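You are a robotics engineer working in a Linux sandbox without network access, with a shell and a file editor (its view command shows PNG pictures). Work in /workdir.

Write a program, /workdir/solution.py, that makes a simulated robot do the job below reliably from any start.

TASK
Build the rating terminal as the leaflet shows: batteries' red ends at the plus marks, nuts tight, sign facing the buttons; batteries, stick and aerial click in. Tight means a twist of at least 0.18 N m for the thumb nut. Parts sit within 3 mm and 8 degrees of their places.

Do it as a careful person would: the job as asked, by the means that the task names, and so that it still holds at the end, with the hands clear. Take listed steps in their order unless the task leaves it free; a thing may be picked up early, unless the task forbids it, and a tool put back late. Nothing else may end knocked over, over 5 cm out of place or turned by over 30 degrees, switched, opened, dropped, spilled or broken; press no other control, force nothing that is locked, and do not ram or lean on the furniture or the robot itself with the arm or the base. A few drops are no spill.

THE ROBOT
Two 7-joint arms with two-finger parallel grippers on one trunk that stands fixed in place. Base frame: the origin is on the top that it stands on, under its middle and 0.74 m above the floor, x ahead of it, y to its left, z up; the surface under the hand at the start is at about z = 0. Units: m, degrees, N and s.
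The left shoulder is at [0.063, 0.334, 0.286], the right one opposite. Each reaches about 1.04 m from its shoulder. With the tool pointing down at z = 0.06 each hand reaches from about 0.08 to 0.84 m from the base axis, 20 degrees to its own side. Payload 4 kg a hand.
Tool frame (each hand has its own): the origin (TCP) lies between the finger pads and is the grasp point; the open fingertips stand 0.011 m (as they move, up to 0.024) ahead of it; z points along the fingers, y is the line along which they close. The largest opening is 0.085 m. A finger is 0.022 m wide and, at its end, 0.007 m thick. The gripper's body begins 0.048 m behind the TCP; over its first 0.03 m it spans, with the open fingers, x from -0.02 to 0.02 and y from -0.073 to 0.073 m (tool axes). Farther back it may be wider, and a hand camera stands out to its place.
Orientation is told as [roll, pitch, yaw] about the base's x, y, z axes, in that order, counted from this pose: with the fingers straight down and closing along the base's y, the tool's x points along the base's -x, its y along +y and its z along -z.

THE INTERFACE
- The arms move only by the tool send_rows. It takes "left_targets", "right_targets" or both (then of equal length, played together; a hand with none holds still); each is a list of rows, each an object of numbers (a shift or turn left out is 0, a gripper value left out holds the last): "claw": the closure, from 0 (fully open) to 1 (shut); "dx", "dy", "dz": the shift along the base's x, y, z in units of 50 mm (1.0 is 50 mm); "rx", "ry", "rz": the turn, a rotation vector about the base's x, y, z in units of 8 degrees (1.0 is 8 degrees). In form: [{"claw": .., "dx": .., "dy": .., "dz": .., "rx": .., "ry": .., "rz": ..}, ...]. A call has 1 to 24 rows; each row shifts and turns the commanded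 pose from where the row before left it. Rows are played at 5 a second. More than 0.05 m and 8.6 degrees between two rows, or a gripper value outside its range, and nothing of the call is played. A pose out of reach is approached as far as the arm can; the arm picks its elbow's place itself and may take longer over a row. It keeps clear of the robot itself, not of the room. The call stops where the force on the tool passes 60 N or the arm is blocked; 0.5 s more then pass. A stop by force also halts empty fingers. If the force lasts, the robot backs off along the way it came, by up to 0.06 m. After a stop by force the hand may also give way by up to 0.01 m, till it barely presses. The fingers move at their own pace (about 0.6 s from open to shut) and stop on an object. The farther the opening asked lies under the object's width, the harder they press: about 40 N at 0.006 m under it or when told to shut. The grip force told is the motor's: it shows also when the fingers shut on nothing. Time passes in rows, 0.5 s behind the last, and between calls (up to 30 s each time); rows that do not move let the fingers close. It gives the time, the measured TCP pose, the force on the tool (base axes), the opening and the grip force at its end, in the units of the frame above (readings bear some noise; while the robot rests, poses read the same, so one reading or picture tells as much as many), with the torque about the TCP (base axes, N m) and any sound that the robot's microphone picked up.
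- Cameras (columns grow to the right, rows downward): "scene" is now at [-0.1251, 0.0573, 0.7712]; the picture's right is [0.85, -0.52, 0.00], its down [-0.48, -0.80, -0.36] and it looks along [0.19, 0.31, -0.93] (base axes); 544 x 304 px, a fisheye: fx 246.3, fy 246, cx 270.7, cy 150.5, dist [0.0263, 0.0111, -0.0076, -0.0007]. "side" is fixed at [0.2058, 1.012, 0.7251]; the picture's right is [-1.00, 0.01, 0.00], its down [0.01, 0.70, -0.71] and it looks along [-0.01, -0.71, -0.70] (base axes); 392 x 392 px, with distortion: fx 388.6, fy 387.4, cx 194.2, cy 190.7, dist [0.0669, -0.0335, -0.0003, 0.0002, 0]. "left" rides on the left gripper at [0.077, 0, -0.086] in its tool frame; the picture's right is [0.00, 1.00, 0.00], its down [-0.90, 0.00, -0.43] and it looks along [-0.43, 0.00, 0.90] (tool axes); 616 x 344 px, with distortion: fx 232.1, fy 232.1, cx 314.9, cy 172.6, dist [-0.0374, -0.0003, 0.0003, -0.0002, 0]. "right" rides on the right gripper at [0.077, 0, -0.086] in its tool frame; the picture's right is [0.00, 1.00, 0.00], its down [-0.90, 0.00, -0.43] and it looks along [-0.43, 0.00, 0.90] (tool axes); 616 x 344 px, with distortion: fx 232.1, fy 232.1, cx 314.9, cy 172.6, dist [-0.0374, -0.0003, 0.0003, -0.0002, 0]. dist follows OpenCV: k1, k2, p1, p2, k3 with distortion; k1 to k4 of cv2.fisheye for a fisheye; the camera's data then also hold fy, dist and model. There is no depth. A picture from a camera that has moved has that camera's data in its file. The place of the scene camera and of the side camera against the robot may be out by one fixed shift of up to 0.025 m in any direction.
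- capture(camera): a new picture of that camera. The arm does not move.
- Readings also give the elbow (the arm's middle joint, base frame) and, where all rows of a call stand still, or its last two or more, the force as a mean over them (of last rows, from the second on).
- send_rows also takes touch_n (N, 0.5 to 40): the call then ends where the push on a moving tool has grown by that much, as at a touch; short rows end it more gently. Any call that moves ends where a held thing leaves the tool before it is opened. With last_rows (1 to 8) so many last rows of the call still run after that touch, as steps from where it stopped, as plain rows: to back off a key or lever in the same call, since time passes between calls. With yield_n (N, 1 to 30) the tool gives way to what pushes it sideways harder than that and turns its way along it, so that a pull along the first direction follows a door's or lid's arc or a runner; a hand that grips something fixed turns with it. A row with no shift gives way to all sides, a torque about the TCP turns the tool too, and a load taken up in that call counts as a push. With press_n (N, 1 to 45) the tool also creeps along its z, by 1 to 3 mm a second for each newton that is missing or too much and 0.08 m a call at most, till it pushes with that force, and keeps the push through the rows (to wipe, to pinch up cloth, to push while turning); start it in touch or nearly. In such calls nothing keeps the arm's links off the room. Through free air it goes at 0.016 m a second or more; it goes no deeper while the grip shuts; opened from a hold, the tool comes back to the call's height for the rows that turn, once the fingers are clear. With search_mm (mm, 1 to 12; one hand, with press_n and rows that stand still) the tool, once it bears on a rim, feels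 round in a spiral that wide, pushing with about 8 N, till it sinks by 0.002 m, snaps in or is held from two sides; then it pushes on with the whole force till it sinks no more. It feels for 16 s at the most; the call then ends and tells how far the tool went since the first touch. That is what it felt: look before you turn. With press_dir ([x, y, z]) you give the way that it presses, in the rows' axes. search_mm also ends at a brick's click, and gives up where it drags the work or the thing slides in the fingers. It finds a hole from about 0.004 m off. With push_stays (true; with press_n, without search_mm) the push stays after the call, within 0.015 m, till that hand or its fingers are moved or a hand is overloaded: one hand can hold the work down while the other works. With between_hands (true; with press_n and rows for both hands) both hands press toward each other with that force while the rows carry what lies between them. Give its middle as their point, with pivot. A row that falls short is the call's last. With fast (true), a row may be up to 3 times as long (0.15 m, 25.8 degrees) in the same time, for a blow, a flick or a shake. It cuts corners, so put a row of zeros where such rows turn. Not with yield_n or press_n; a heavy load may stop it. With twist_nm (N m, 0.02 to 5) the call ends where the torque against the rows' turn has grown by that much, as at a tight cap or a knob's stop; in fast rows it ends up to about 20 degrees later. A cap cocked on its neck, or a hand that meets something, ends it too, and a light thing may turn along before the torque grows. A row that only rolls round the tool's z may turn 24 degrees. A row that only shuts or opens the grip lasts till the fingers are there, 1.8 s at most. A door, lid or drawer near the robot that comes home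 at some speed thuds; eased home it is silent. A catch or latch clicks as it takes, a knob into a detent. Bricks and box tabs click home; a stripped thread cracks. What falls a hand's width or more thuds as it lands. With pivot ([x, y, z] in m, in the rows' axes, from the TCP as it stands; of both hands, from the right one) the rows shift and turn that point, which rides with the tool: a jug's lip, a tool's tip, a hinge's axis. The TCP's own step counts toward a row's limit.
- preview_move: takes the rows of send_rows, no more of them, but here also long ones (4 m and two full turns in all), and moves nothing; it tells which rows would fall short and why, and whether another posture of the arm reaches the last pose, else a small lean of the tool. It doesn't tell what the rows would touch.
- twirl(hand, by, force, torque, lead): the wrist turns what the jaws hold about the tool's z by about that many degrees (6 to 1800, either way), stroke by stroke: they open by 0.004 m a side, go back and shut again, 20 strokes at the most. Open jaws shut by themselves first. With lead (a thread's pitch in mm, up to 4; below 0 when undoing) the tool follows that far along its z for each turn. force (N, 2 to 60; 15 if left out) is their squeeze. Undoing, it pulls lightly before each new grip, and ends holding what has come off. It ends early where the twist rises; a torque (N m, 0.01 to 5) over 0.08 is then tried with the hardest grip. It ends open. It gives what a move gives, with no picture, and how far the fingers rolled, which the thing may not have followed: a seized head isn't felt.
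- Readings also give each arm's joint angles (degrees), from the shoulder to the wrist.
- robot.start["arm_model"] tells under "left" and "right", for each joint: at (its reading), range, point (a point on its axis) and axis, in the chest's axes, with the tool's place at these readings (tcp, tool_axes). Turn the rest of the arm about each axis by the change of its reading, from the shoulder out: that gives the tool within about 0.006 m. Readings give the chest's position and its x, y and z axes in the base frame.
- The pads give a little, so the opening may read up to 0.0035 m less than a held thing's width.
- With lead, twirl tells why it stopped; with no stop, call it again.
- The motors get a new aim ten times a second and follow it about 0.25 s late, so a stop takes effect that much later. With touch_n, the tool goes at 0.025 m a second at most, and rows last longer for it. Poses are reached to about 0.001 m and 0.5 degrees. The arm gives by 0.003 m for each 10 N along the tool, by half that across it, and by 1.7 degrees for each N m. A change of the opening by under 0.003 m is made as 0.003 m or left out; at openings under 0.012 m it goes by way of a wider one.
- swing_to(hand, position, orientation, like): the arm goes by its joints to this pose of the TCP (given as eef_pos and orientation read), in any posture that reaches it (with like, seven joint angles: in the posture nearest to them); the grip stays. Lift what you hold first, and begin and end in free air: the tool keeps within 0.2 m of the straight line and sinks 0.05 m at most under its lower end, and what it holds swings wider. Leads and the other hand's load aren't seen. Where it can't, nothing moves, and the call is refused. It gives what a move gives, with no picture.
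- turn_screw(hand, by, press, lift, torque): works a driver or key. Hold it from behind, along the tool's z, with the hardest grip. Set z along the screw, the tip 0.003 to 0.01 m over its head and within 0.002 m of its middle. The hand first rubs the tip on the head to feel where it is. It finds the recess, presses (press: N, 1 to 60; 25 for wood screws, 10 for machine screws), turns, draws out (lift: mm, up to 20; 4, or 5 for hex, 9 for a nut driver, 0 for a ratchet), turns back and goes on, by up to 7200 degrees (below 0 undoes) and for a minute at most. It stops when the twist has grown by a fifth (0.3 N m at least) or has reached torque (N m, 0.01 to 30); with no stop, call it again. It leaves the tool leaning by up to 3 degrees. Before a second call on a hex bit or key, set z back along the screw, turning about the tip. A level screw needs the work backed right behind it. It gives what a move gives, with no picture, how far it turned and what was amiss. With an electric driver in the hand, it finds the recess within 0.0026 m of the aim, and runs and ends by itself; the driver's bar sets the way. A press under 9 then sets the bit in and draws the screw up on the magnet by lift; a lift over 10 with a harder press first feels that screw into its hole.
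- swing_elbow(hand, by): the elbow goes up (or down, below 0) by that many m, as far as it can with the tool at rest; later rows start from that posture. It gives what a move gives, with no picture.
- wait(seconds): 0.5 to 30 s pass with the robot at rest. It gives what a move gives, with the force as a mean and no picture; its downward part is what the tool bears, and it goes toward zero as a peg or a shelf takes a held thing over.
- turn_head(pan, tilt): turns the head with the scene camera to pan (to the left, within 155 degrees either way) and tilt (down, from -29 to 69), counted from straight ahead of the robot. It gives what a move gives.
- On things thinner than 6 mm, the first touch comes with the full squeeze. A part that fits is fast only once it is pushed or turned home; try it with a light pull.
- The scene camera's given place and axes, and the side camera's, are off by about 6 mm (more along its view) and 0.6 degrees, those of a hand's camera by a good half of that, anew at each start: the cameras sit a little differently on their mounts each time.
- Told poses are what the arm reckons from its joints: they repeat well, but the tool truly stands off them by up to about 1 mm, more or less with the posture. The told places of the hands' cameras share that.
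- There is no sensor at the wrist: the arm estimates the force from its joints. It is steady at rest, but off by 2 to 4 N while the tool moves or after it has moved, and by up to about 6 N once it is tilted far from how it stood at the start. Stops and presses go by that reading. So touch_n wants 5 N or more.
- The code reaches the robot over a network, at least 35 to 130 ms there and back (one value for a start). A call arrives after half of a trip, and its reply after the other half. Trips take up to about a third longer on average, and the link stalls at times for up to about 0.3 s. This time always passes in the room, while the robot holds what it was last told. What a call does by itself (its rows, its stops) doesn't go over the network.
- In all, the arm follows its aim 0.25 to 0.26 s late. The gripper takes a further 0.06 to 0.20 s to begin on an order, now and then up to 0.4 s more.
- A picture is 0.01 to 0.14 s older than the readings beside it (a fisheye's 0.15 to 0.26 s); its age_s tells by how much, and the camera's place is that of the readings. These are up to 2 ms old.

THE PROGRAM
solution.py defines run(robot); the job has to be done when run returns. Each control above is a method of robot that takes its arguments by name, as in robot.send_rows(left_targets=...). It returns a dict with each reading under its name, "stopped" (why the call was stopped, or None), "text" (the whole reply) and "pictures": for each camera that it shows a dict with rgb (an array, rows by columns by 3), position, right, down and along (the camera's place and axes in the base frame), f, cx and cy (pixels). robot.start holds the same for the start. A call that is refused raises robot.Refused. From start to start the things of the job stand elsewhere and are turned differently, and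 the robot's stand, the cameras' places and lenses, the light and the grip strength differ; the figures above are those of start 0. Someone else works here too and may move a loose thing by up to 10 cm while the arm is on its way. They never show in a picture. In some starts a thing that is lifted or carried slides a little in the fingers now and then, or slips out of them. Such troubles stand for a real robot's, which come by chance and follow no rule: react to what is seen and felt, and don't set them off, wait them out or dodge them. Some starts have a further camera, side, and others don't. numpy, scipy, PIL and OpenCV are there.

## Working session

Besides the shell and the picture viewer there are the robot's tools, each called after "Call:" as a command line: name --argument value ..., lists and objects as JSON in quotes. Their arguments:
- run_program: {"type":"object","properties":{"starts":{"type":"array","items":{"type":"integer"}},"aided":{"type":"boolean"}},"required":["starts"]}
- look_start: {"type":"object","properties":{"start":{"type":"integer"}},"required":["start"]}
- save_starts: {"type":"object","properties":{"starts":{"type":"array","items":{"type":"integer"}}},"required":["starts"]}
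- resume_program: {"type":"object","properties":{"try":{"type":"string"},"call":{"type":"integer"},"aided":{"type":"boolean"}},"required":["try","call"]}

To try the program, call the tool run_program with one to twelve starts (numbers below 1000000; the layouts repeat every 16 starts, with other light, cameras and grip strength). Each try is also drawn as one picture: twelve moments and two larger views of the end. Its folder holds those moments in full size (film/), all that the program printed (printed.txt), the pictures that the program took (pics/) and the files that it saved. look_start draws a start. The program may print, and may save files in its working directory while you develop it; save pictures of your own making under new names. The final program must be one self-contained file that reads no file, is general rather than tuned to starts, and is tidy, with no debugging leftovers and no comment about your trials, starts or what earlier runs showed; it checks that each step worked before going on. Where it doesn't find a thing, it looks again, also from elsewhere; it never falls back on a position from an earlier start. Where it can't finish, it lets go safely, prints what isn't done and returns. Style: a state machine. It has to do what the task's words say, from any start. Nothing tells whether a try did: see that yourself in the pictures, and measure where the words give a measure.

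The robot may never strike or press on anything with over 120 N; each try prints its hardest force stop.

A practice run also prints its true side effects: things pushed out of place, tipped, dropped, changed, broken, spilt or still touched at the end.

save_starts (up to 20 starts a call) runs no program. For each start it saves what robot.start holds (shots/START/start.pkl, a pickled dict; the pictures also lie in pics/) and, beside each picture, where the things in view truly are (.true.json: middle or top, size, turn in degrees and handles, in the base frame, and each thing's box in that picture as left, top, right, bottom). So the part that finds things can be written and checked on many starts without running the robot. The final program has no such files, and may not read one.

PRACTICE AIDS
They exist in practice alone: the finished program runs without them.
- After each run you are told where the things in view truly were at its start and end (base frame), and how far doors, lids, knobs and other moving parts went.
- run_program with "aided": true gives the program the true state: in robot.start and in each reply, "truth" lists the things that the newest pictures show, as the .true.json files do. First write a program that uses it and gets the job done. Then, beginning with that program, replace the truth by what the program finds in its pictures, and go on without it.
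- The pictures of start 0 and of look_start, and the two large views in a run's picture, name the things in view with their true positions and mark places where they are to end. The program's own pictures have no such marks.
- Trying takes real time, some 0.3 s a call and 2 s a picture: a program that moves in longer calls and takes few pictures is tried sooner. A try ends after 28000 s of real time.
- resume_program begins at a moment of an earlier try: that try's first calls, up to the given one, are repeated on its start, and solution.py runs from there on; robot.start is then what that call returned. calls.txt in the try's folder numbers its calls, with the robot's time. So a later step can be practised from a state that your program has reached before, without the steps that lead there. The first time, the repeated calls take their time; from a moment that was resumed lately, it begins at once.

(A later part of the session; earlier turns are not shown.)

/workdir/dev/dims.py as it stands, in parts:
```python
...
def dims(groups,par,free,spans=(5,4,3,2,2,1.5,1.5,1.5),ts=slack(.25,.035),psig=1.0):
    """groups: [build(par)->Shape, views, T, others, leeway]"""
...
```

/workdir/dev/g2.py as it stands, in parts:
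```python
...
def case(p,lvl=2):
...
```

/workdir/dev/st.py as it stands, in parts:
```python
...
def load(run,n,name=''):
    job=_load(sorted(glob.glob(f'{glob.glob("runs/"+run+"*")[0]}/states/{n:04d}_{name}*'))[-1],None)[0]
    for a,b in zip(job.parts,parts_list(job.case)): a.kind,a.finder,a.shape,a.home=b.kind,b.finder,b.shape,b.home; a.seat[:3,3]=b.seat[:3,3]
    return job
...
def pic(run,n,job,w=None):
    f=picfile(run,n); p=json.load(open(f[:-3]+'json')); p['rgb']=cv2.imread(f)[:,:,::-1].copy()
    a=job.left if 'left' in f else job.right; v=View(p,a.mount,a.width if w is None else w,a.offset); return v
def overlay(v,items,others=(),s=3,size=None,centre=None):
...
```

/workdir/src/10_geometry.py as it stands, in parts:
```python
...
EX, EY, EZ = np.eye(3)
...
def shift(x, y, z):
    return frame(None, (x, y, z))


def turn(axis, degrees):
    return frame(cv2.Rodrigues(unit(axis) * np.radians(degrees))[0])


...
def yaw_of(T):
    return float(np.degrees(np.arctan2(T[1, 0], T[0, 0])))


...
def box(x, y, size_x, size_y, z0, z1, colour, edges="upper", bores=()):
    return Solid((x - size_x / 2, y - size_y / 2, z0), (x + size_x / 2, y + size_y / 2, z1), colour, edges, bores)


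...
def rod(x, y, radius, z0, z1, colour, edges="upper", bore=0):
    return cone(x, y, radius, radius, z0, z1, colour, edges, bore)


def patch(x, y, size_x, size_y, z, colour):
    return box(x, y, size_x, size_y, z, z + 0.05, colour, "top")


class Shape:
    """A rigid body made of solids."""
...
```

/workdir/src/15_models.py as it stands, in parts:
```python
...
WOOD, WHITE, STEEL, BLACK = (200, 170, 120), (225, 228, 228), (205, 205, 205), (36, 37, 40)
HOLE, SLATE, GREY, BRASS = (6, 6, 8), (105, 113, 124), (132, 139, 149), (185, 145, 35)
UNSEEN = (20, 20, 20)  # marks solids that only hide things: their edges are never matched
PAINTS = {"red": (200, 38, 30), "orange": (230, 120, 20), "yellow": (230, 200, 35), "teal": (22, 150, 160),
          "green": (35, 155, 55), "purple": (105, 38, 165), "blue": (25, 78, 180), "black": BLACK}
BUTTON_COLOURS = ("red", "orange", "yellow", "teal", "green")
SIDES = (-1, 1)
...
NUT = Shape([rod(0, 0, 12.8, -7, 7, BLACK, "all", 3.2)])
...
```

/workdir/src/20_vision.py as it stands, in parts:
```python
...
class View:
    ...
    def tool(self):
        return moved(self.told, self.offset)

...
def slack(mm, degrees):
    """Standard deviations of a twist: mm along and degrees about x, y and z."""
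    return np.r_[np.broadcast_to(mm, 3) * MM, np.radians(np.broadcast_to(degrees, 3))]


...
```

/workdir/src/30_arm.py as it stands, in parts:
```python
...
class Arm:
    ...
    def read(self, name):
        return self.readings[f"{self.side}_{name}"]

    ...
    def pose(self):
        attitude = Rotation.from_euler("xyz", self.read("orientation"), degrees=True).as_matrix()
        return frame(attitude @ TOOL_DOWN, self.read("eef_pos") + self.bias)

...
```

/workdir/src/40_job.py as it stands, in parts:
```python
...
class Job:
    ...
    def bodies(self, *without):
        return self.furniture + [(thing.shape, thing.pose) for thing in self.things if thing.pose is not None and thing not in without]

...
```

```bash
cd /workdir; cat > /tmp/a.py <<'E'
exec(open('/workdir/dev/dims.py').read())
def P(p):
    t=p['t']
    holes = [(k * 42, p['hy'], p['hr']) for k in range(-2, 3)] + [(side * p['sx'], p['sy'], 3.3) for side in SIDES]
    solids = [box(0, 0, p['L'], p['W'], 0, t, WHITE, "all", holes),
              box(0, p['by'], p['bl'], p['bw'], t, p['bh'], WHITE), patch(0, p['by'], p['sl'], p['sw'], p['bh'], BLACK),
              box(p['ux'], p['uy'], p['ul'], p['uw'], t, p['uh'], (50, 50, 50), "all"), patch(p['ux'], p['uy'], 12.7, 5.3, p['uh'], HOLE),
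              rod(p['ax'], p['ay'], p['ar'], t, p['ah'], BRASS, "all"), rod(p['ax'], p['ay'], p['br'], p['ah'], p['bt'], BRASS)]
    solids += [patch((k - 2) * 42, p['py'], p['pl'], p['pw'], t, PAINTS[name]) for k, name in enumerate(BUTTON_COLOURS)]
    return Shape(solids)
j=load('019',366,'pick'); t=j.part; G=[]
G.append([P,j.views+[pic('019',373,j,.018)],shift(*t.pose[:2,3],.014)@turn(EZ,yaw_of(t.pose)),j.bodies(t),slack((2,2,.3),(.3,.3,1))])
k=load('019',433,'insert'); t=k.parts[9]; vs=[pic('019',386,k,.03),pic('019',430,k,.0247),pic('019',432,k,.0247)]
for v in vs[1:]: v.other_arm=[(Shape([rod(0,0,14,-8,8,UNSEEN,None)]),v.tool@k.held)]
G.append([P,vs,k.case.pose@shift(0,0,.03),k.bodies(t,k.part),slack((2,2,.3),(.3,.3,1))])
par=dict(t=4,L=270,W=140,hy=-34,hr=14.7,sx=113,sy=36,by=46,bl=82,bw=18,bh=20,sl=71,sw=4.7,ux=-66,uy=46,ul=22,uw=14,uh=17,ax=66,ay=46,ar=5,ah=10,br=2.8,bt=17,py=-10,pl=30,pw=8)
par,Ts=dims(G,par,[x for x in par if x not in('L',)],psig=1.5); print([T[:3,3]*1e3 for T in Ts],yaw_of(Ts[1]),k.case.pose[:3,3]*1e3,yaw_of(k.case.pose))
cv2.imwrite('/tmp/a.png',np.vstack([overlay(G[0][1][0],[(P(par),Ts[0])],s=2),overlay(vs[2],[(P(par),Ts[1]),(NUT,vs[2].tool@k.held)],k.bodies(t,k.part),s=2)]))
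E
python /tmp/a.py
```

```text
q [0.91 0.92] t=3.62(0.23) W=139.99(0.14) hy=-34.02(0.08) hr=14.63(0.04) sx=112.72(0.28) sy=36.06(0.26) by=46.00(0.10) bl=82.21(0.32) bw=18.09(0.19) bh=19.37(0.31) sl=70.64(0.41) sw=4.14(0.10) ux=-67.10(0.10) uy=46.14(0.11) ul=21.56(0.17) uw=13.62(0.18) uh=16.23(0.46) ax=66.11(0.40) ay=46.31(0.18) ar=6.12(0.17) ah=7.74(0.54) br=2.55(0.28) bt=14.74(0.55) py=-10.08(0.08) pl=29.58(0.13) pw=7.40(0.08)
[array([182.56, 600.41,  13.99]), array([303.1 , 271.51,  29.75])] -70.83466637366823 [303.24 271.98   0.  ] -70.75972892939174
```

View /tmp/a.png

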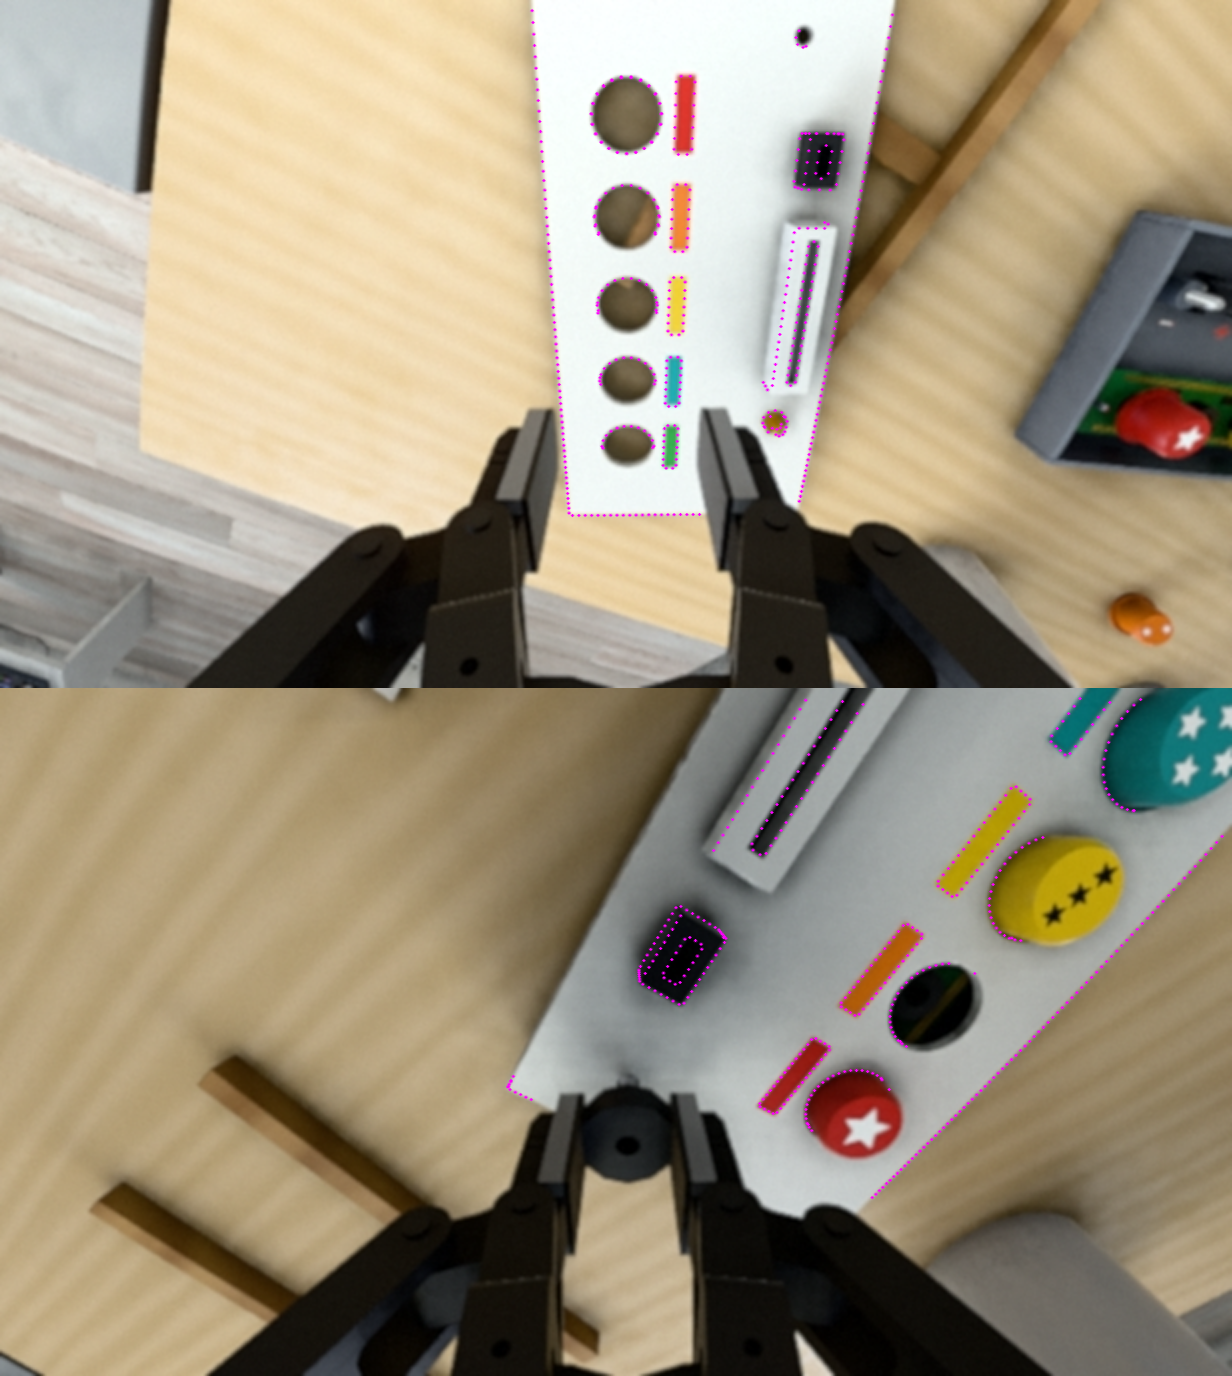

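```bash
cd /workdir && wc -l src/* dev/* 2>/dev/null; cat src/00_head.py src/10_geometry.py src/15_models.py
```

```text
      15 src/00_head.py
     333 src/10_geometry.py
     119 src/15_models.py
     255 src/20_vision.py
     243 src/25_finding.py
     207 src/30_arm.py
     188 src/35_parts.py
     455 src/40_job.py
   62049 dev/L004.pkl
      42 dev/ba.py
      44 dev/base.py
       7 dev/c1.py
       1 dev/cal0.pkl
      10 dev/case0.pkl
      24 dev/d1.py
       6 dev/d2.py
      12 dev/data.py
      29 dev/dims.py
      33 dev/e1.py
      28 dev/e2.py
      21 dev/e3.py
      18 dev/e4.py
       4 dev/ed.py
      13 dev/g1.py
      28 dev/g2.py
      36 dev/g3.py
      40 dev/g4.py
      12 dev/g5.py
      33 dev/g6.py
       9 dev/g7.py
      12 dev/g8.py
      95 dev/harness.py
       4 dev/l1.py
       3 dev/lg.sh
      22 dev/lib0.py
       7 dev/mk.sh
      58 dev/mock.py
      16 dev/mont.py
      27 dev/p1.py
       7 dev/p2.py
       5 dev/plate0.pkl
      26 dev/r1.py
      26 dev/st.py
       8 dev/t1.py
      19 dev/w1.py
      53 dev/x.py
   64702 total
"""Builds the rating terminal with two arms and their hand cameras."""

import collections
import contextlib
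import copy
import dataclasses
import functools
import itertools

import cv2
import numpy as np
from scipy.ndimage import gaussian_filter1d
from scipy.spatial.transform import Rotation


# --------------------------------------------------------------------------- geometry

MM = 0.001
EX, EY, EZ = np.eye(3)
TOOL_DOWN = np.diag([-1.0, 1.0, -1.0])


def unit(v):
    return np.asarray(v, float) / (np.linalg.norm(v, axis=-1, keepdims=True) + 1e-12)


def length(v):
    return float(np.linalg.norm(v))


def lengths(v):
    return np.sqrt((v * v).sum(-1))


def wrap(degrees):
    return (degrees + 180.0) % 360.0 - 180.0


def frame(rotation=None, origin=(0, 0, 0)):
    T = np.eye(4)
    if rotation is not None:
        T[:3, :3] = rotation
    T[:3, 3] = origin
    return T


def shift(x, y, z):
    return frame(None, (x, y, z))


def turn(axis, degrees):
    return frame(cv2.Rodrigues(unit(axis) * np.radians(degrees))[0])


def level(x, y, z, yaw):
    return shift(x, y, z) @ turn(EZ, yaw)


def axes(x, z, origin=(0, 0, 0)):
    """The frame with this z axis whose x axis is nearest to x."""
    z = unit(z)
    y = unit(np.cross(z, x))
    return frame(np.column_stack([np.cross(y, z), y, z]), origin)


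def moved(T, step):
    """T shifted by step along the base's axes."""
    return frame(T[:3, :3], T[:3, 3] + step)


def inverse(T):
    return frame(T[:3, :3].T, -T[:3, :3].T @ T[:3, 3])


def carry(T, points):
    return np.asarray(points, float) @ T[:3, :3].T + T[:3, 3]


def from_twist(v):
    return frame(cv2.Rodrigues(np.array(v[3:6], float))[0], v[:3])


def to_twist(T):
    return np.r_[T[:3, 3], Rotation.from_matrix(T[:3, :3]).as_rotvec()]


def yaw_of(T):
    return float(np.degrees(np.arctan2(T[1, 0], T[0, 0])))


def angle(a, b):
    return float(np.degrees(np.arccos(np.clip(np.dot(unit(a), unit(b)), -1, 1))))


def apart(A, B):
    """Distance (m) and angle (degrees) between two frames."""
    v = to_twist(inverse(A) @ B)
    return length(v[:3]), float(np.degrees(length(v[3:])))


# --------------------------------------------------------------------------- shapes

class Solid:
    """A box, or with two radii a cone or cylinder along z, given in mm.

    bores (x, y, radius) run through it along z. edges says which of its edges pictures are
    matched with: "all", "upper" (not the lower face's), "top" (the upper face's only), "flanks" or None.
    """

    def __init__(self, lo, hi, colour, edges, bores=(), radii=None):
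        self.lo, self.hi = np.array(lo, float) * MM, np.array(hi, float) * MM
        self.colour, self.edges = colour, edges
        self.bores = np.array(bores, float).reshape(-1, 3) * MM
        self.middle, self.half = (self.lo + self.hi) / 2, (self.hi - self.lo) / 2
        self.radii = None if radii is None else np.array(radii, float) * MM
        self.flare = 0 if radii is None else (self.radii[1] - self.radii[0]) / (2 * self.half[2])

    def radius(self, z):
        return self.radii[0] + self.flare * (z - self.lo[2])

    def outline(self, spacing):
        """Points on its edges, and the edges' directions there."""
        heights = {"all": [self.hi[2], self.lo[2]], "flanks": []}.get(self.edges, [self.hi[2]])
        parts = [ring((x, y, z), r - 3e-5, spacing) for x, y, r in self.bores for z in (self.lo[2], self.hi[2])]
        if self.radii is not None:
            return parts + [ring((*self.middle[:2], z), self.radius(z) + 3e-5, spacing) for z in heights]
        (x0, y0, z0), (x1, y1, z1) = self.lo, self.hi
        corners = [(x0, y0), (x1, y0), (x1, y1), (x0, y1)]
        for a, b in zip(corners, corners[1:] + corners[:1]):
            parts += [segment((*a, z), (*b, z), spacing) for z in heights]
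            if self.edges != "top":
                parts.append(segment((*a, z0), (*a, z1), spacing))
        return parts

    def flanks(self, eye, spacing):
        """A round solid's two silhouette lines as seen from eye."""
        to_eye = eye[:2] - self.middle[:2]
        cosine = self.radius(eye[2]) / length(to_eye)
        if abs(cosine) > 0.9:
            return []
        lines = []
        for a in np.arctan2(to_eye[1], to_eye[0]) + np.array([-1, 1]) * np.arccos(cosine):
            foot, head = self.middle[:2] + np.outer(self.radii + 3e-5, (np.cos(a), np.sin(a)))
            lines.append(segment((*foot, self.lo[2]), (*head, self.hi[2]), spacing))
        return lines

    def trace(self, eye, rays):
        """Distance along each ray to the surface (inf for a miss), and the normal there."""
        near, far = (self.lo - eye) / rays, (self.hi - eye) / rays
        near, far = np.minimum(near, far), np.maximum(near, far)
        if self.radii is not None:
            enter, leave = pierce(eye, rays, self.middle, self.radius(eye[2]), self.flare)
            near[:, :2], far[:, :2] = enter[:, None], leave[:, None]
        face, t, end = near.argmax(1), near.max(1), far.min(1)
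        t = np.where((t <= end) & (t > 0), t, np.inf)
        normal = -np.eye(3)[face] * np.sign(rays)
        spot = eye + rays * np.where(np.isfinite(t), t, 0)[:, None]
        if self.radii is not None:
            outward = unit(unit((spot - self.middle) * (1, 1, 0)) - self.flare * EZ)
            normal = np.where((face < 2)[:, None], outward, normal)
        for bore in self.bores:
            inside = np.flatnonzero(np.isfinite(t) & (lengths(spot[:, :2] - bore[:2]) < bore[2]))
            leave = pierce(eye, rays[inside], bore, bore[2], 0)[1]
            t[inside] = np.where(leave < end[inside], leave, np.inf)
            normal[inside] = unit((bore - eye - rays[inside] * np.minimum(leave, 9)[:, None]) * (1, 1, 0))
        return t, normal

    def corners(self):
        """Points whose convex hull is the solid."""
        if self.radii is None:
            return np.array(list(itertools.product(*zip(self.lo, self.hi))))
        return np.concatenate([ring((*self.middle[:2], z), r, r * 0.4)[0]
                               for z, r in zip((self.lo[2], self.hi[2]), self.radii)])

    def skin(self, spacing):
        """Points all over its surface."""
        x, y, z = (np.linspace(a, b, 1 + int(np.ceil((b - a) / spacing - 0.05))) for a, b in zip(self.lo, self.hi))
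        grid = np.stack(np.meshgrid(x, y, z), -1).reshape(-1, 3)
        points = grid[(np.abs(grid - self.middle) > self.half - 1e-6).any(1)]
        if self.radii is None:
            return points
        faces = points[lengths(points[:, :2] - self.middle[:2]) < self.radius(points[:, 2]) - 1e-4]
        return np.concatenate([faces] + [ring((*self.middle[:2], h), self.radius(h), spacing)[0] for h in z])

    def facets(self, area):
        """For each face: evenly spread points, one for about each `area`, and their normals times their areas."""
        def spread(size):
            k = np.arange(max(5, round(size / area)))[:, None]
            return (k + 0.5) / len(k), (0.618 * k + 0.3) % 1, np.full(k.shape, size / len(k))

        for side, (a, b, c) in itertools.product((-1, 1), ((EX, EY, EZ), (EY, EZ, EX), (EZ, EX, EY))):
            if self.radii is None:
                u, v, size = spread(4 * (a @ self.half) * (b @ self.half))
                yield self.middle + ((2 * u - 1) * a + (2 * v - 1) * b + side * c) * self.half, side * c * size
            elif c is EZ:
                radius = self.radii[(side + 1) // 2]
                u, v, size = spread(np.pi * radius ** 2)
                yield self.middle + side * c * self.half + radius * np.sqrt(u) * compass(360 * v), side * c * size
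            elif c is EX:
                u, v, size = spread(2 * np.pi * self.radii.mean() * self.half[2])
                outward, z = side * compass(180 * v), (2 * u - 1) * self.half[2]
                yield self.middle + z * EZ + self.radius(self.middle[2] + z) * outward, (outward - self.flare * EZ) * size


def compass(degrees):
    return np.cos(np.radians(degrees)) * EX + np.sin(np.radians(degrees)) * EY


BEARINGS = np.array([np.sqrt(1 - z * z) * compass(137.5 * k) + z * EZ for k, z in enumerate(np.linspace(-1, 1, 150))])


def ring(centre, radius, spacing):
    a = np.linspace(0, 2 * np.pi, max(8, int(2 * np.pi * radius / spacing + 0.37)), endpoint=False)
    return centre + radius * np.c_[np.cos(a), np.sin(a), 0 * a], np.c_[-np.sin(a), np.cos(a), 0 * a]


def segment(a, b, spacing):
    a, b = np.array(a, float), np.array(b, float)
    n = int(length(b - a) / spacing + 0.37)
    return a + np.outer((np.arange(n) + 0.5) / max(n, 1), b - a), np.tile(unit(b - a), (n, 1))


def pierce(eye, rays, centre, radius, flare):
    """Where rays enter and leave an endless upright cone that has this radius at the eye's height."""
    o, growth = eye[:2] - centre[:2], flare * rays[:, 2]
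    a = (rays[:, :2] ** 2).sum(1) - growth ** 2 + 1e-18
    b = rays[:, :2] @ o - growth * radius
    disc = b * b - a * (o @ o - radius * radius)
    root = np.sqrt(np.maximum(disc, 0))
    enter = np.where((a < 0) & (growth < 0), -np.inf, (-b - root) / a)
    leave = np.where((a < 0) & (growth > 0), np.inf, (-b + root) / a)
    return np.where(disc > 0, enter, np.inf), np.where(disc > 0, leave, -np.inf)


def box(x, y, size_x, size_y, z0, z1, colour, edges="upper", bores=()):
    return Solid((x - size_x / 2, y - size_y / 2, z0), (x + size_x / 2, y + size_y / 2, z1), colour, edges, bores)


def cone(x, y, r0, r1, z0, z1, colour, edges="upper", bore=0):
    r = max(r0, r1)
    return Solid((x - r, y - r, z0), (x + r, y + r, z1), colour, edges, [(x, y, bore)] if bore else (), (r0, r1))


def rod(x, y, radius, z0, z1, colour, edges="upper", bore=0):
    return cone(x, y, radius, radius, z0, z1, colour, edges, bore)


def patch(x, y, size_x, size_y, z, colour):
    return box(x, y, size_x, size_y, z, z + 0.05, colour, "top")


class Shape:
    """A rigid body made of solids."""

    def __init__(self, solids):
        self.solids = solids
        self.lo, self.hi = np.min([s.lo for s in solids], 0), np.max([s.hi for s in solids], 0)
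        self.middle, self.reach = (self.lo + self.hi) / 2, length(self.hi - self.lo) / 2
        self.middles, self.halves = np.array([s.middle for s in solids]), np.array([s.half for s in solids])
        self.round = np.array([s.radii is not None for s in solids])
        self.corners = np.concatenate([s.corners() for s in solids])
        self.outlines = {}

    def outline(self, eye, spacing):
        if spacing not in self.outlines:
            self.outlines[spacing] = [p for s in self.solids if s.edges for p in s.outline(spacing)]
        parts = self.outlines[spacing] + [p for s in self.solids if s.radii is not None and s.edges not in ("top", None)
                                          for p in s.flanks(eye, spacing)]
        return np.concatenate([p[0] for p in parts]), np.concatenate([p[1] for p in parts])

    def tinted(self):
        """For each of its paints, the brightest last: points on the painted surface, their normals times their areas,
        and which of them show from each of the BEARINGS."""
        area, found = (length(self.hi - self.lo) / 9) ** 2, []
        for name, paint in reversed(PAINTS.items()):
            facets = [facet for s in self.solids if s.colour == paint for facet in s.facets(area)]
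            if facets:
                points, areas = (np.concatenate(column) for column in zip(*facets))
                shows = np.array([self.shows(points + 0.3 * MM * unit(areas), 0.2 * bearing) for bearing in BEARINGS])
                bare = shows.any(0)
                found.append((name, points[bare], areas[bare], shows[:, bare]))
        return found

    def shows(self, points, eye):
        return np.all([s.trace(eye, unit(points - eye) + 1e-12)[0] > lengths(points - eye) for s in self.solids], 0)

    def gap(self, points):
        """Signed distance of each point from the nearest solid."""
        offset = np.abs(points[:, None] - self.middles)
        q = offset - self.halves
        q[:, self.round, 0] = lengths(offset[:, self.round, :2]) - self.halves[self.round, 0]
        q[:, self.round, 1] = -1.0
        return (lengths(np.maximum(q, 0)) + np.minimum(q.max(2), 0)).min(1)

    def balls(self, spacing):
        """Its surface as balls (x, y, z, radius) of no size."""
        points = np.concatenate([s.skin(spacing) for s in self.solids if s.half[2] > 0.1 * MM])
        return np.c_[points, np.zeros(len(points))]


def clearance(poses, balls, bodies, enough):
    """How far balls (x, y, z, radius), taken to each of the poses, stay off the table and the bodies."""
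    points = np.concatenate([carry(T, balls[:, :3]) for T in poses])
    radii = np.tile(balls[:, 3], len(poses))
    least = min(enough, (points[:, 2] - radii).min())
    lo, hi = (points - radii[:, None]).min(0), (points + radii[:, None]).max(0)
    for shape, T in bodies:
        centre = carry(T, shape.middle)
        if length(centre - np.clip(centre, lo, hi)) > shape.reach + least:
            continue
        local = carry(inverse(T), points)
        near = np.flatnonzero(lengths(local - np.clip(local, shape.lo, shape.hi)) - radii < max(least, 1e-9))
        if len(near):
            least = min(least, (shape.gap(local[near]) - radii[near]).min())
    return float(least)


def unseen(bodies):
    return [index for index, (shape, _) in enumerate(bodies) if shape.solids[0].colour == UNSEEN]


def aimed_at(eye, rays, centre, radius):
    """Indices of the unit rays that pass through a ball."""
    to_centre = centre - eye
    far = to_centre @ to_centre - radius * radius
    return np.arange(len(rays)) if far <= 0 else np.flatnonzero(rays @ to_centre > np.sqrt(far))


def cast(bodies, eye, rays):
    """Distance, shaded colour and body index (-1: the table) that unit rays from eye meet."""
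    depth = np.where(rays[:, 2] < -1e-6, eye[2] / np.maximum(-rays[:, 2], 1e-6), 9.0)
    colour, owner = np.tile(np.array(WOOD, float), (len(rays), 1)), np.full(len(rays), -1)
    for index, (shape, T) in enumerate(bodies):
        near = aimed_at(eye, rays, carry(T, shape.middle), shape.reach)
        if not len(near):
            continue
        local_eye, local = (eye - T[:3, 3]) @ T[:3, :3], rays[near] @ T[:3, :3] + 1e-12
        for solid in shape.solids:
            some = aimed_at(local_eye, local, solid.middle, length(solid.half))
            if not len(some):
                continue
            t, normal = solid.trace(local_eye, local[some])
            first = t < depth[near[some]]
            hit = near[some[first]]
            depth[hit], owner[hit] = t[first], index
            colour[hit] = np.outer(0.62 + 0.38 * (normal[first] @ T[2, :3]), solid.colour)
    return depth, colour, owner


# --------------------------------------------------------------------------- the things (sizes in mm)

WOOD, WHITE, STEEL, BLACK = (200, 170, 120), (225, 228, 228), (205, 205, 205), (36, 37, 40)
HOLE, SLATE, GREY, BRASS = (6, 6, 8), (105, 113, 124), (132, 139, 149), (185, 145, 35)
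UNSEEN = (20, 20, 20)  # marks solids that only hide things: their edges are never matched
PAINTS = {"red": (200, 38, 30), "orange": (230, 120, 20), "yellow": (230, 200, 35), "teal": (22, 150, 160),
          "green": (35, 155, 55), "purple": (105, 38, 165), "blue": (25, 78, 180), "black": BLACK}
BUTTON_COLOURS = ("red", "orange", "yellow", "teal", "green")
SIDES = (-1, 1)
BAYS, BAY_Y, MARK_X, MARK_Y = (-67, 0, 67), 36, 20, 16
FLOOR, RAILS, RIM = 7.2, 11.6, 28.6
STUD_X, STUD_Y, BUTTON_Y, BUTTON_PITCH, BLOCK_Y, SOCKET_X = 113, 36, -34, 42, 46, 66
PLATE_TOP, BOARD_TOP, TRAY_TOP = 5, 3, 12


def case_shape():
    wall, shaded = (130, 140, 155), (70, 78, 92)
    solids = [box(0, 0, 264, 134, 0, FLOOR, SLATE, None)]
    solids += [box(0, BUTTON_Y + side * 15, 236, 6, FLOOR, RAILS, (128, 138, 150), "top") for side in SIDES]
    for side in SIDES:
        solids += [box(0, side * 68.1, 270, 3.8, 0, RIM, wall, "all"), box(side * 133.1, 0, 3.8, 132.4, 0, RIM, wall, "all"),
                   rod(side * STUD_X, STUD_Y, 7, FLOOR, RIM - 0.1, shaded), rod(side * STUD_X, STUD_Y, 7, RIM - 0.1, RIM, wall, "top"),
                   rod(side * STUD_X, STUD_Y, 2.8, RIM, 44, STEEL), rod(side * 110, BUTTON_Y, 2.3, FLOOR, 21, shaded, None)]
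    for x in BAYS:
        solids.append(box(x, BAY_Y, 36, 8, FLOOR, 10.5, BLACK))
        for side in SIDES:
            solids += [patch(x + side * MARK_X, MARK_Y, 9.2, 2.6, FLOOR, (235, 170, 160)),
                       box(x + side * 27.3, BAY_Y, 2.3, 10, FLOOR, 20.5, shaded, None),
                       patch(x + side * 27.3, BAY_Y, 2.3, 10, 20.5, STEEL)]
            solids += [box(x + side * 18, BAY_Y + across * 9, 5.7, 2.7, FLOOR, 18, BLACK) for across in SIDES]
    return Shape(solids)


def board_shape():
    solids = [box(0, 0, 236, 42, 0, BOARD_TOP, (35, 130, 60), "all", [(side * 110, 0, 2.95) for side in SIDES])]
    solids += [rod(k * BUTTON_PITCH, 0, 8.9, BOARD_TOP, 12, (55, 55, 60), "all", 4.1) for k in range(-2, 3)]
    for side in SIDES:
        solids += [box((k - 1.5) * BUTTON_PITCH, side * 11.1, 9, 6, BOARD_TOP, 4, (50, 52, 55), "top") for k in range(4)]
        solids.append(patch(0, side * 17, 200, 3, BOARD_TOP, (175, 165, 70)))
    return Shape(solids)


def plate_shape():
    holes = [(k * BUTTON_PITCH, BUTTON_Y, 14.7) for k in range(-2, 3)] + [(side * STUD_X, STUD_Y, 3.3) for side in SIDES]
    solids = [box(0, 0, 270, 140, 0, PLATE_TOP, WHITE, "all", holes),
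              box(0, BLOCK_Y, 82, 18, PLATE_TOP, 20, WHITE), patch(0, BLOCK_Y, 71, 4.7, 20, BLACK),
              box(-SOCKET_X, BLOCK_Y, 22, 14, PLATE_TOP, 18, (50, 50, 50), "all"), patch(-SOCKET_X, BLOCK_Y, 12.7, 5.3, 18, HOLE),
              rod(SOCKET_X, BLOCK_Y, 5, PLATE_TOP, 11, BRASS, "all"), rod(SOCKET_X, BLOCK_Y, 2.8, 11, 18, BRASS)]
    solids += [patch((k - 2) * BUTTON_PITCH, -10, 30, 8, PLATE_TOP, PAINTS[name]) for k, name in enumerate(BUTTON_COLOURS)]
    return Shape(solids)


def tray_shape():
    solids = [box(0, 0, 250, 210, 0, TRAY_TOP, GREY, "all"), box(0, 87, 84, 20, TRAY_TOP, 28, GREY)]
    solids += [rod(50 * k, -80, 4.3, TRAY_TOP, TRAY_TOP + 0.05, HOLE, "top") for k in range(-2, 3)]
    solids += [box(38 * k + 19, y, 5, 3, TRAY_TOP, 16, GREY, None) for k in range(-3, 3) for y in (-34, -15)]
    return Shape(solids)


def button_shape(paint):
    return Shape([rod(0, 0, 3.7, 0, 7, paint, None), rod(0, 0, 17.15, 7, 10, paint, "all"),
                  rod(0, 0, 14, 10, 24, paint, "flanks"), cone(0, 0, 14, 12.1, 24, 30, paint)])


CASE, BOARD, PLATE, TRAY = case_shape(), board_shape(), plate_shape(), tray_shape()
BATTERY = Shape([rod(0, 0, 7, -24.5, 9, BLACK, "all"), rod(0, 0, 7, 9, 24.5, PAINTS["red"], "all")])
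NUT = Shape([rod(0, 0, 12.8, -7, 7, BLACK, "all", 3.2)])
STICK = Shape([box(0, 0, 12, 4.5, 0, 9, (165, 165, 170)), box(0, 0, 17.4, 8.6, 9, 41.7, PAINTS["purple"], "all")])
AERIAL = Shape([rod(0, 0, 6.3, 0, 28, BLACK, "all"), cone(0, 0, 6.3, 3.9, 28, 79, BLACK)])
SIGN = Shape([box(0, 0, 70, 4, 0, 75, PAINTS["blue"], "all")])
LEAFLET = Shape([box(0, 75 + 6.5 * k, 434, 194 - 13 * k, 22.5 * k, 22.5 * k + 22.5, UNSEEN, None) for k in range(12)])
WALL = Shape([box(0, -100, 3000, 200, 0, 1500, UNSEEN, None)])
RAILS_AROUND = Shape([rod(0, 0, 160, 0, 14, UNSEEN, None)])
TRUNK = Shape([rod(0, 0, 51, 0, 50, UNSEEN, None), rod(0, 0, 44, 50, 88, UNSEEN, None), box(-21, 0, 158, 56, 86, 109, UNSEEN, None),
               box(-25, 0, 85, 34, 109, 400, UNSEEN, None), box(-90, 0, 140, 150, 400, 850, UNSEEN, None)]
              + [rod(60, side * 330, 48, 0, 340, UNSEEN, None) for side in SIDES])

NOMINAL_MOUNT = frame(Rotation.from_euler("ZXZ", (-90, 25.5, 180), degrees=True).as_matrix(), (0.077, 0, -0.0857))
FULL_OPENING = 0.085


def fingertip(width):
    """How far the fingertips stand ahead of the TCP at this opening."""
    return np.sqrt(0.0575 ** 2 - (width / 2 - 0.0057) ** 2) - 0.033


def finger_shape(width, matched=False):
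    """The fingers as their own camera sees them: to match with a picture, or to hide what is behind."""
    y, tip = width / 2 / MM, fingertip(width) / MM
    solids = []
    for side in SIDES:
        if matched:
            solids += [box(0, side * (y + 4.15), 22, 5.1, tip - 37.5, tip - 3.5, (250, 250, 250), "all"),
                       box(0, side * (y + 0.8), 21.8, 1.6, tip - 37.5, tip - 3.5, BLACK, "all"),
                       box(0, side * (y + 0.8), 15, 1.6, tip - 3.5, tip - 0.4, BLACK, None),
                       box(0, side * (y + 10), 15, 6.5, tip - 39.5, tip - 7.5, BLACK, "all")]
        else:
            solids += [box(0, side * (y + 3.6), 22.6, 7.2, tip - 38, tip - 2.5, UNSEEN, None),
                       box(0, side * (y + 7), 16, 14, tip - 40, tip + 0.3, UNSEEN, None)]
        solids += [box(0, side * (y + 18), 28, 32, tip - 62, tip - 42, UNSEEN, None),
                   box(0, side * (37 + y / 2), 40, 64 + y / 4, -95, tip - 56, UNSEEN, None)]
    return Shape(solids + [box(0, 0, 72, 80, -150, -68, UNSEEN, None)])


@functools.lru_cache(maxsize=None)
def hand_balls(width):
    """The gripper, its camera and the wrist as balls (x, y, z, radius) in the tool's frame."""
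    y, tip = width / 2 / MM, fingertip(width) / MM
    half = [(x, y + dy, tip, 0) for x in (-11, -5.5, 0, 5.5, 11) for dy in (0, 3.7, 7.4)]
    half += [(x, y + 3.7, tip - z, 3.7) for x in (-7.5, -2.5, 2.5, 7.5) for z in range(4, 39, 5)]
    half += [(x, y + 7.3 + max(0, z - 14) * 0.3, tip - z, 6) for x in (-3, 3) for z in range(13, 45, 6)]
    half += [(x, y + dy, tip - 50, 9) for x in (-7, 7) for dy in (9, 23)]
    half += [(x, (y + 23) * (1 - t) + (55 + y / 5) * t, (tip - 50) * (1 - t) - 85 * t, 10) for x in (-9, 9) for t in (0.33, 0.67, 1)]
    half += [(x, y / 2 + 12, tip / 2 - 52, 12) for x in (-8, 8)] + [(62, 25, -160, 24), (0, 10, -102, 38)]
    rest = [(80, 0, -97, 22), (55, 0, -118, 16), (-48, 0, -110, 22), (0, 0, -140, 42)] + [(0, 0, -z, 48) for z in (185, 230, 275, 320)]
    half = np.array(half, float)
    return np.concatenate([half, half * (1, -1, 1, 1), np.array(rest, float)]) * MM
```

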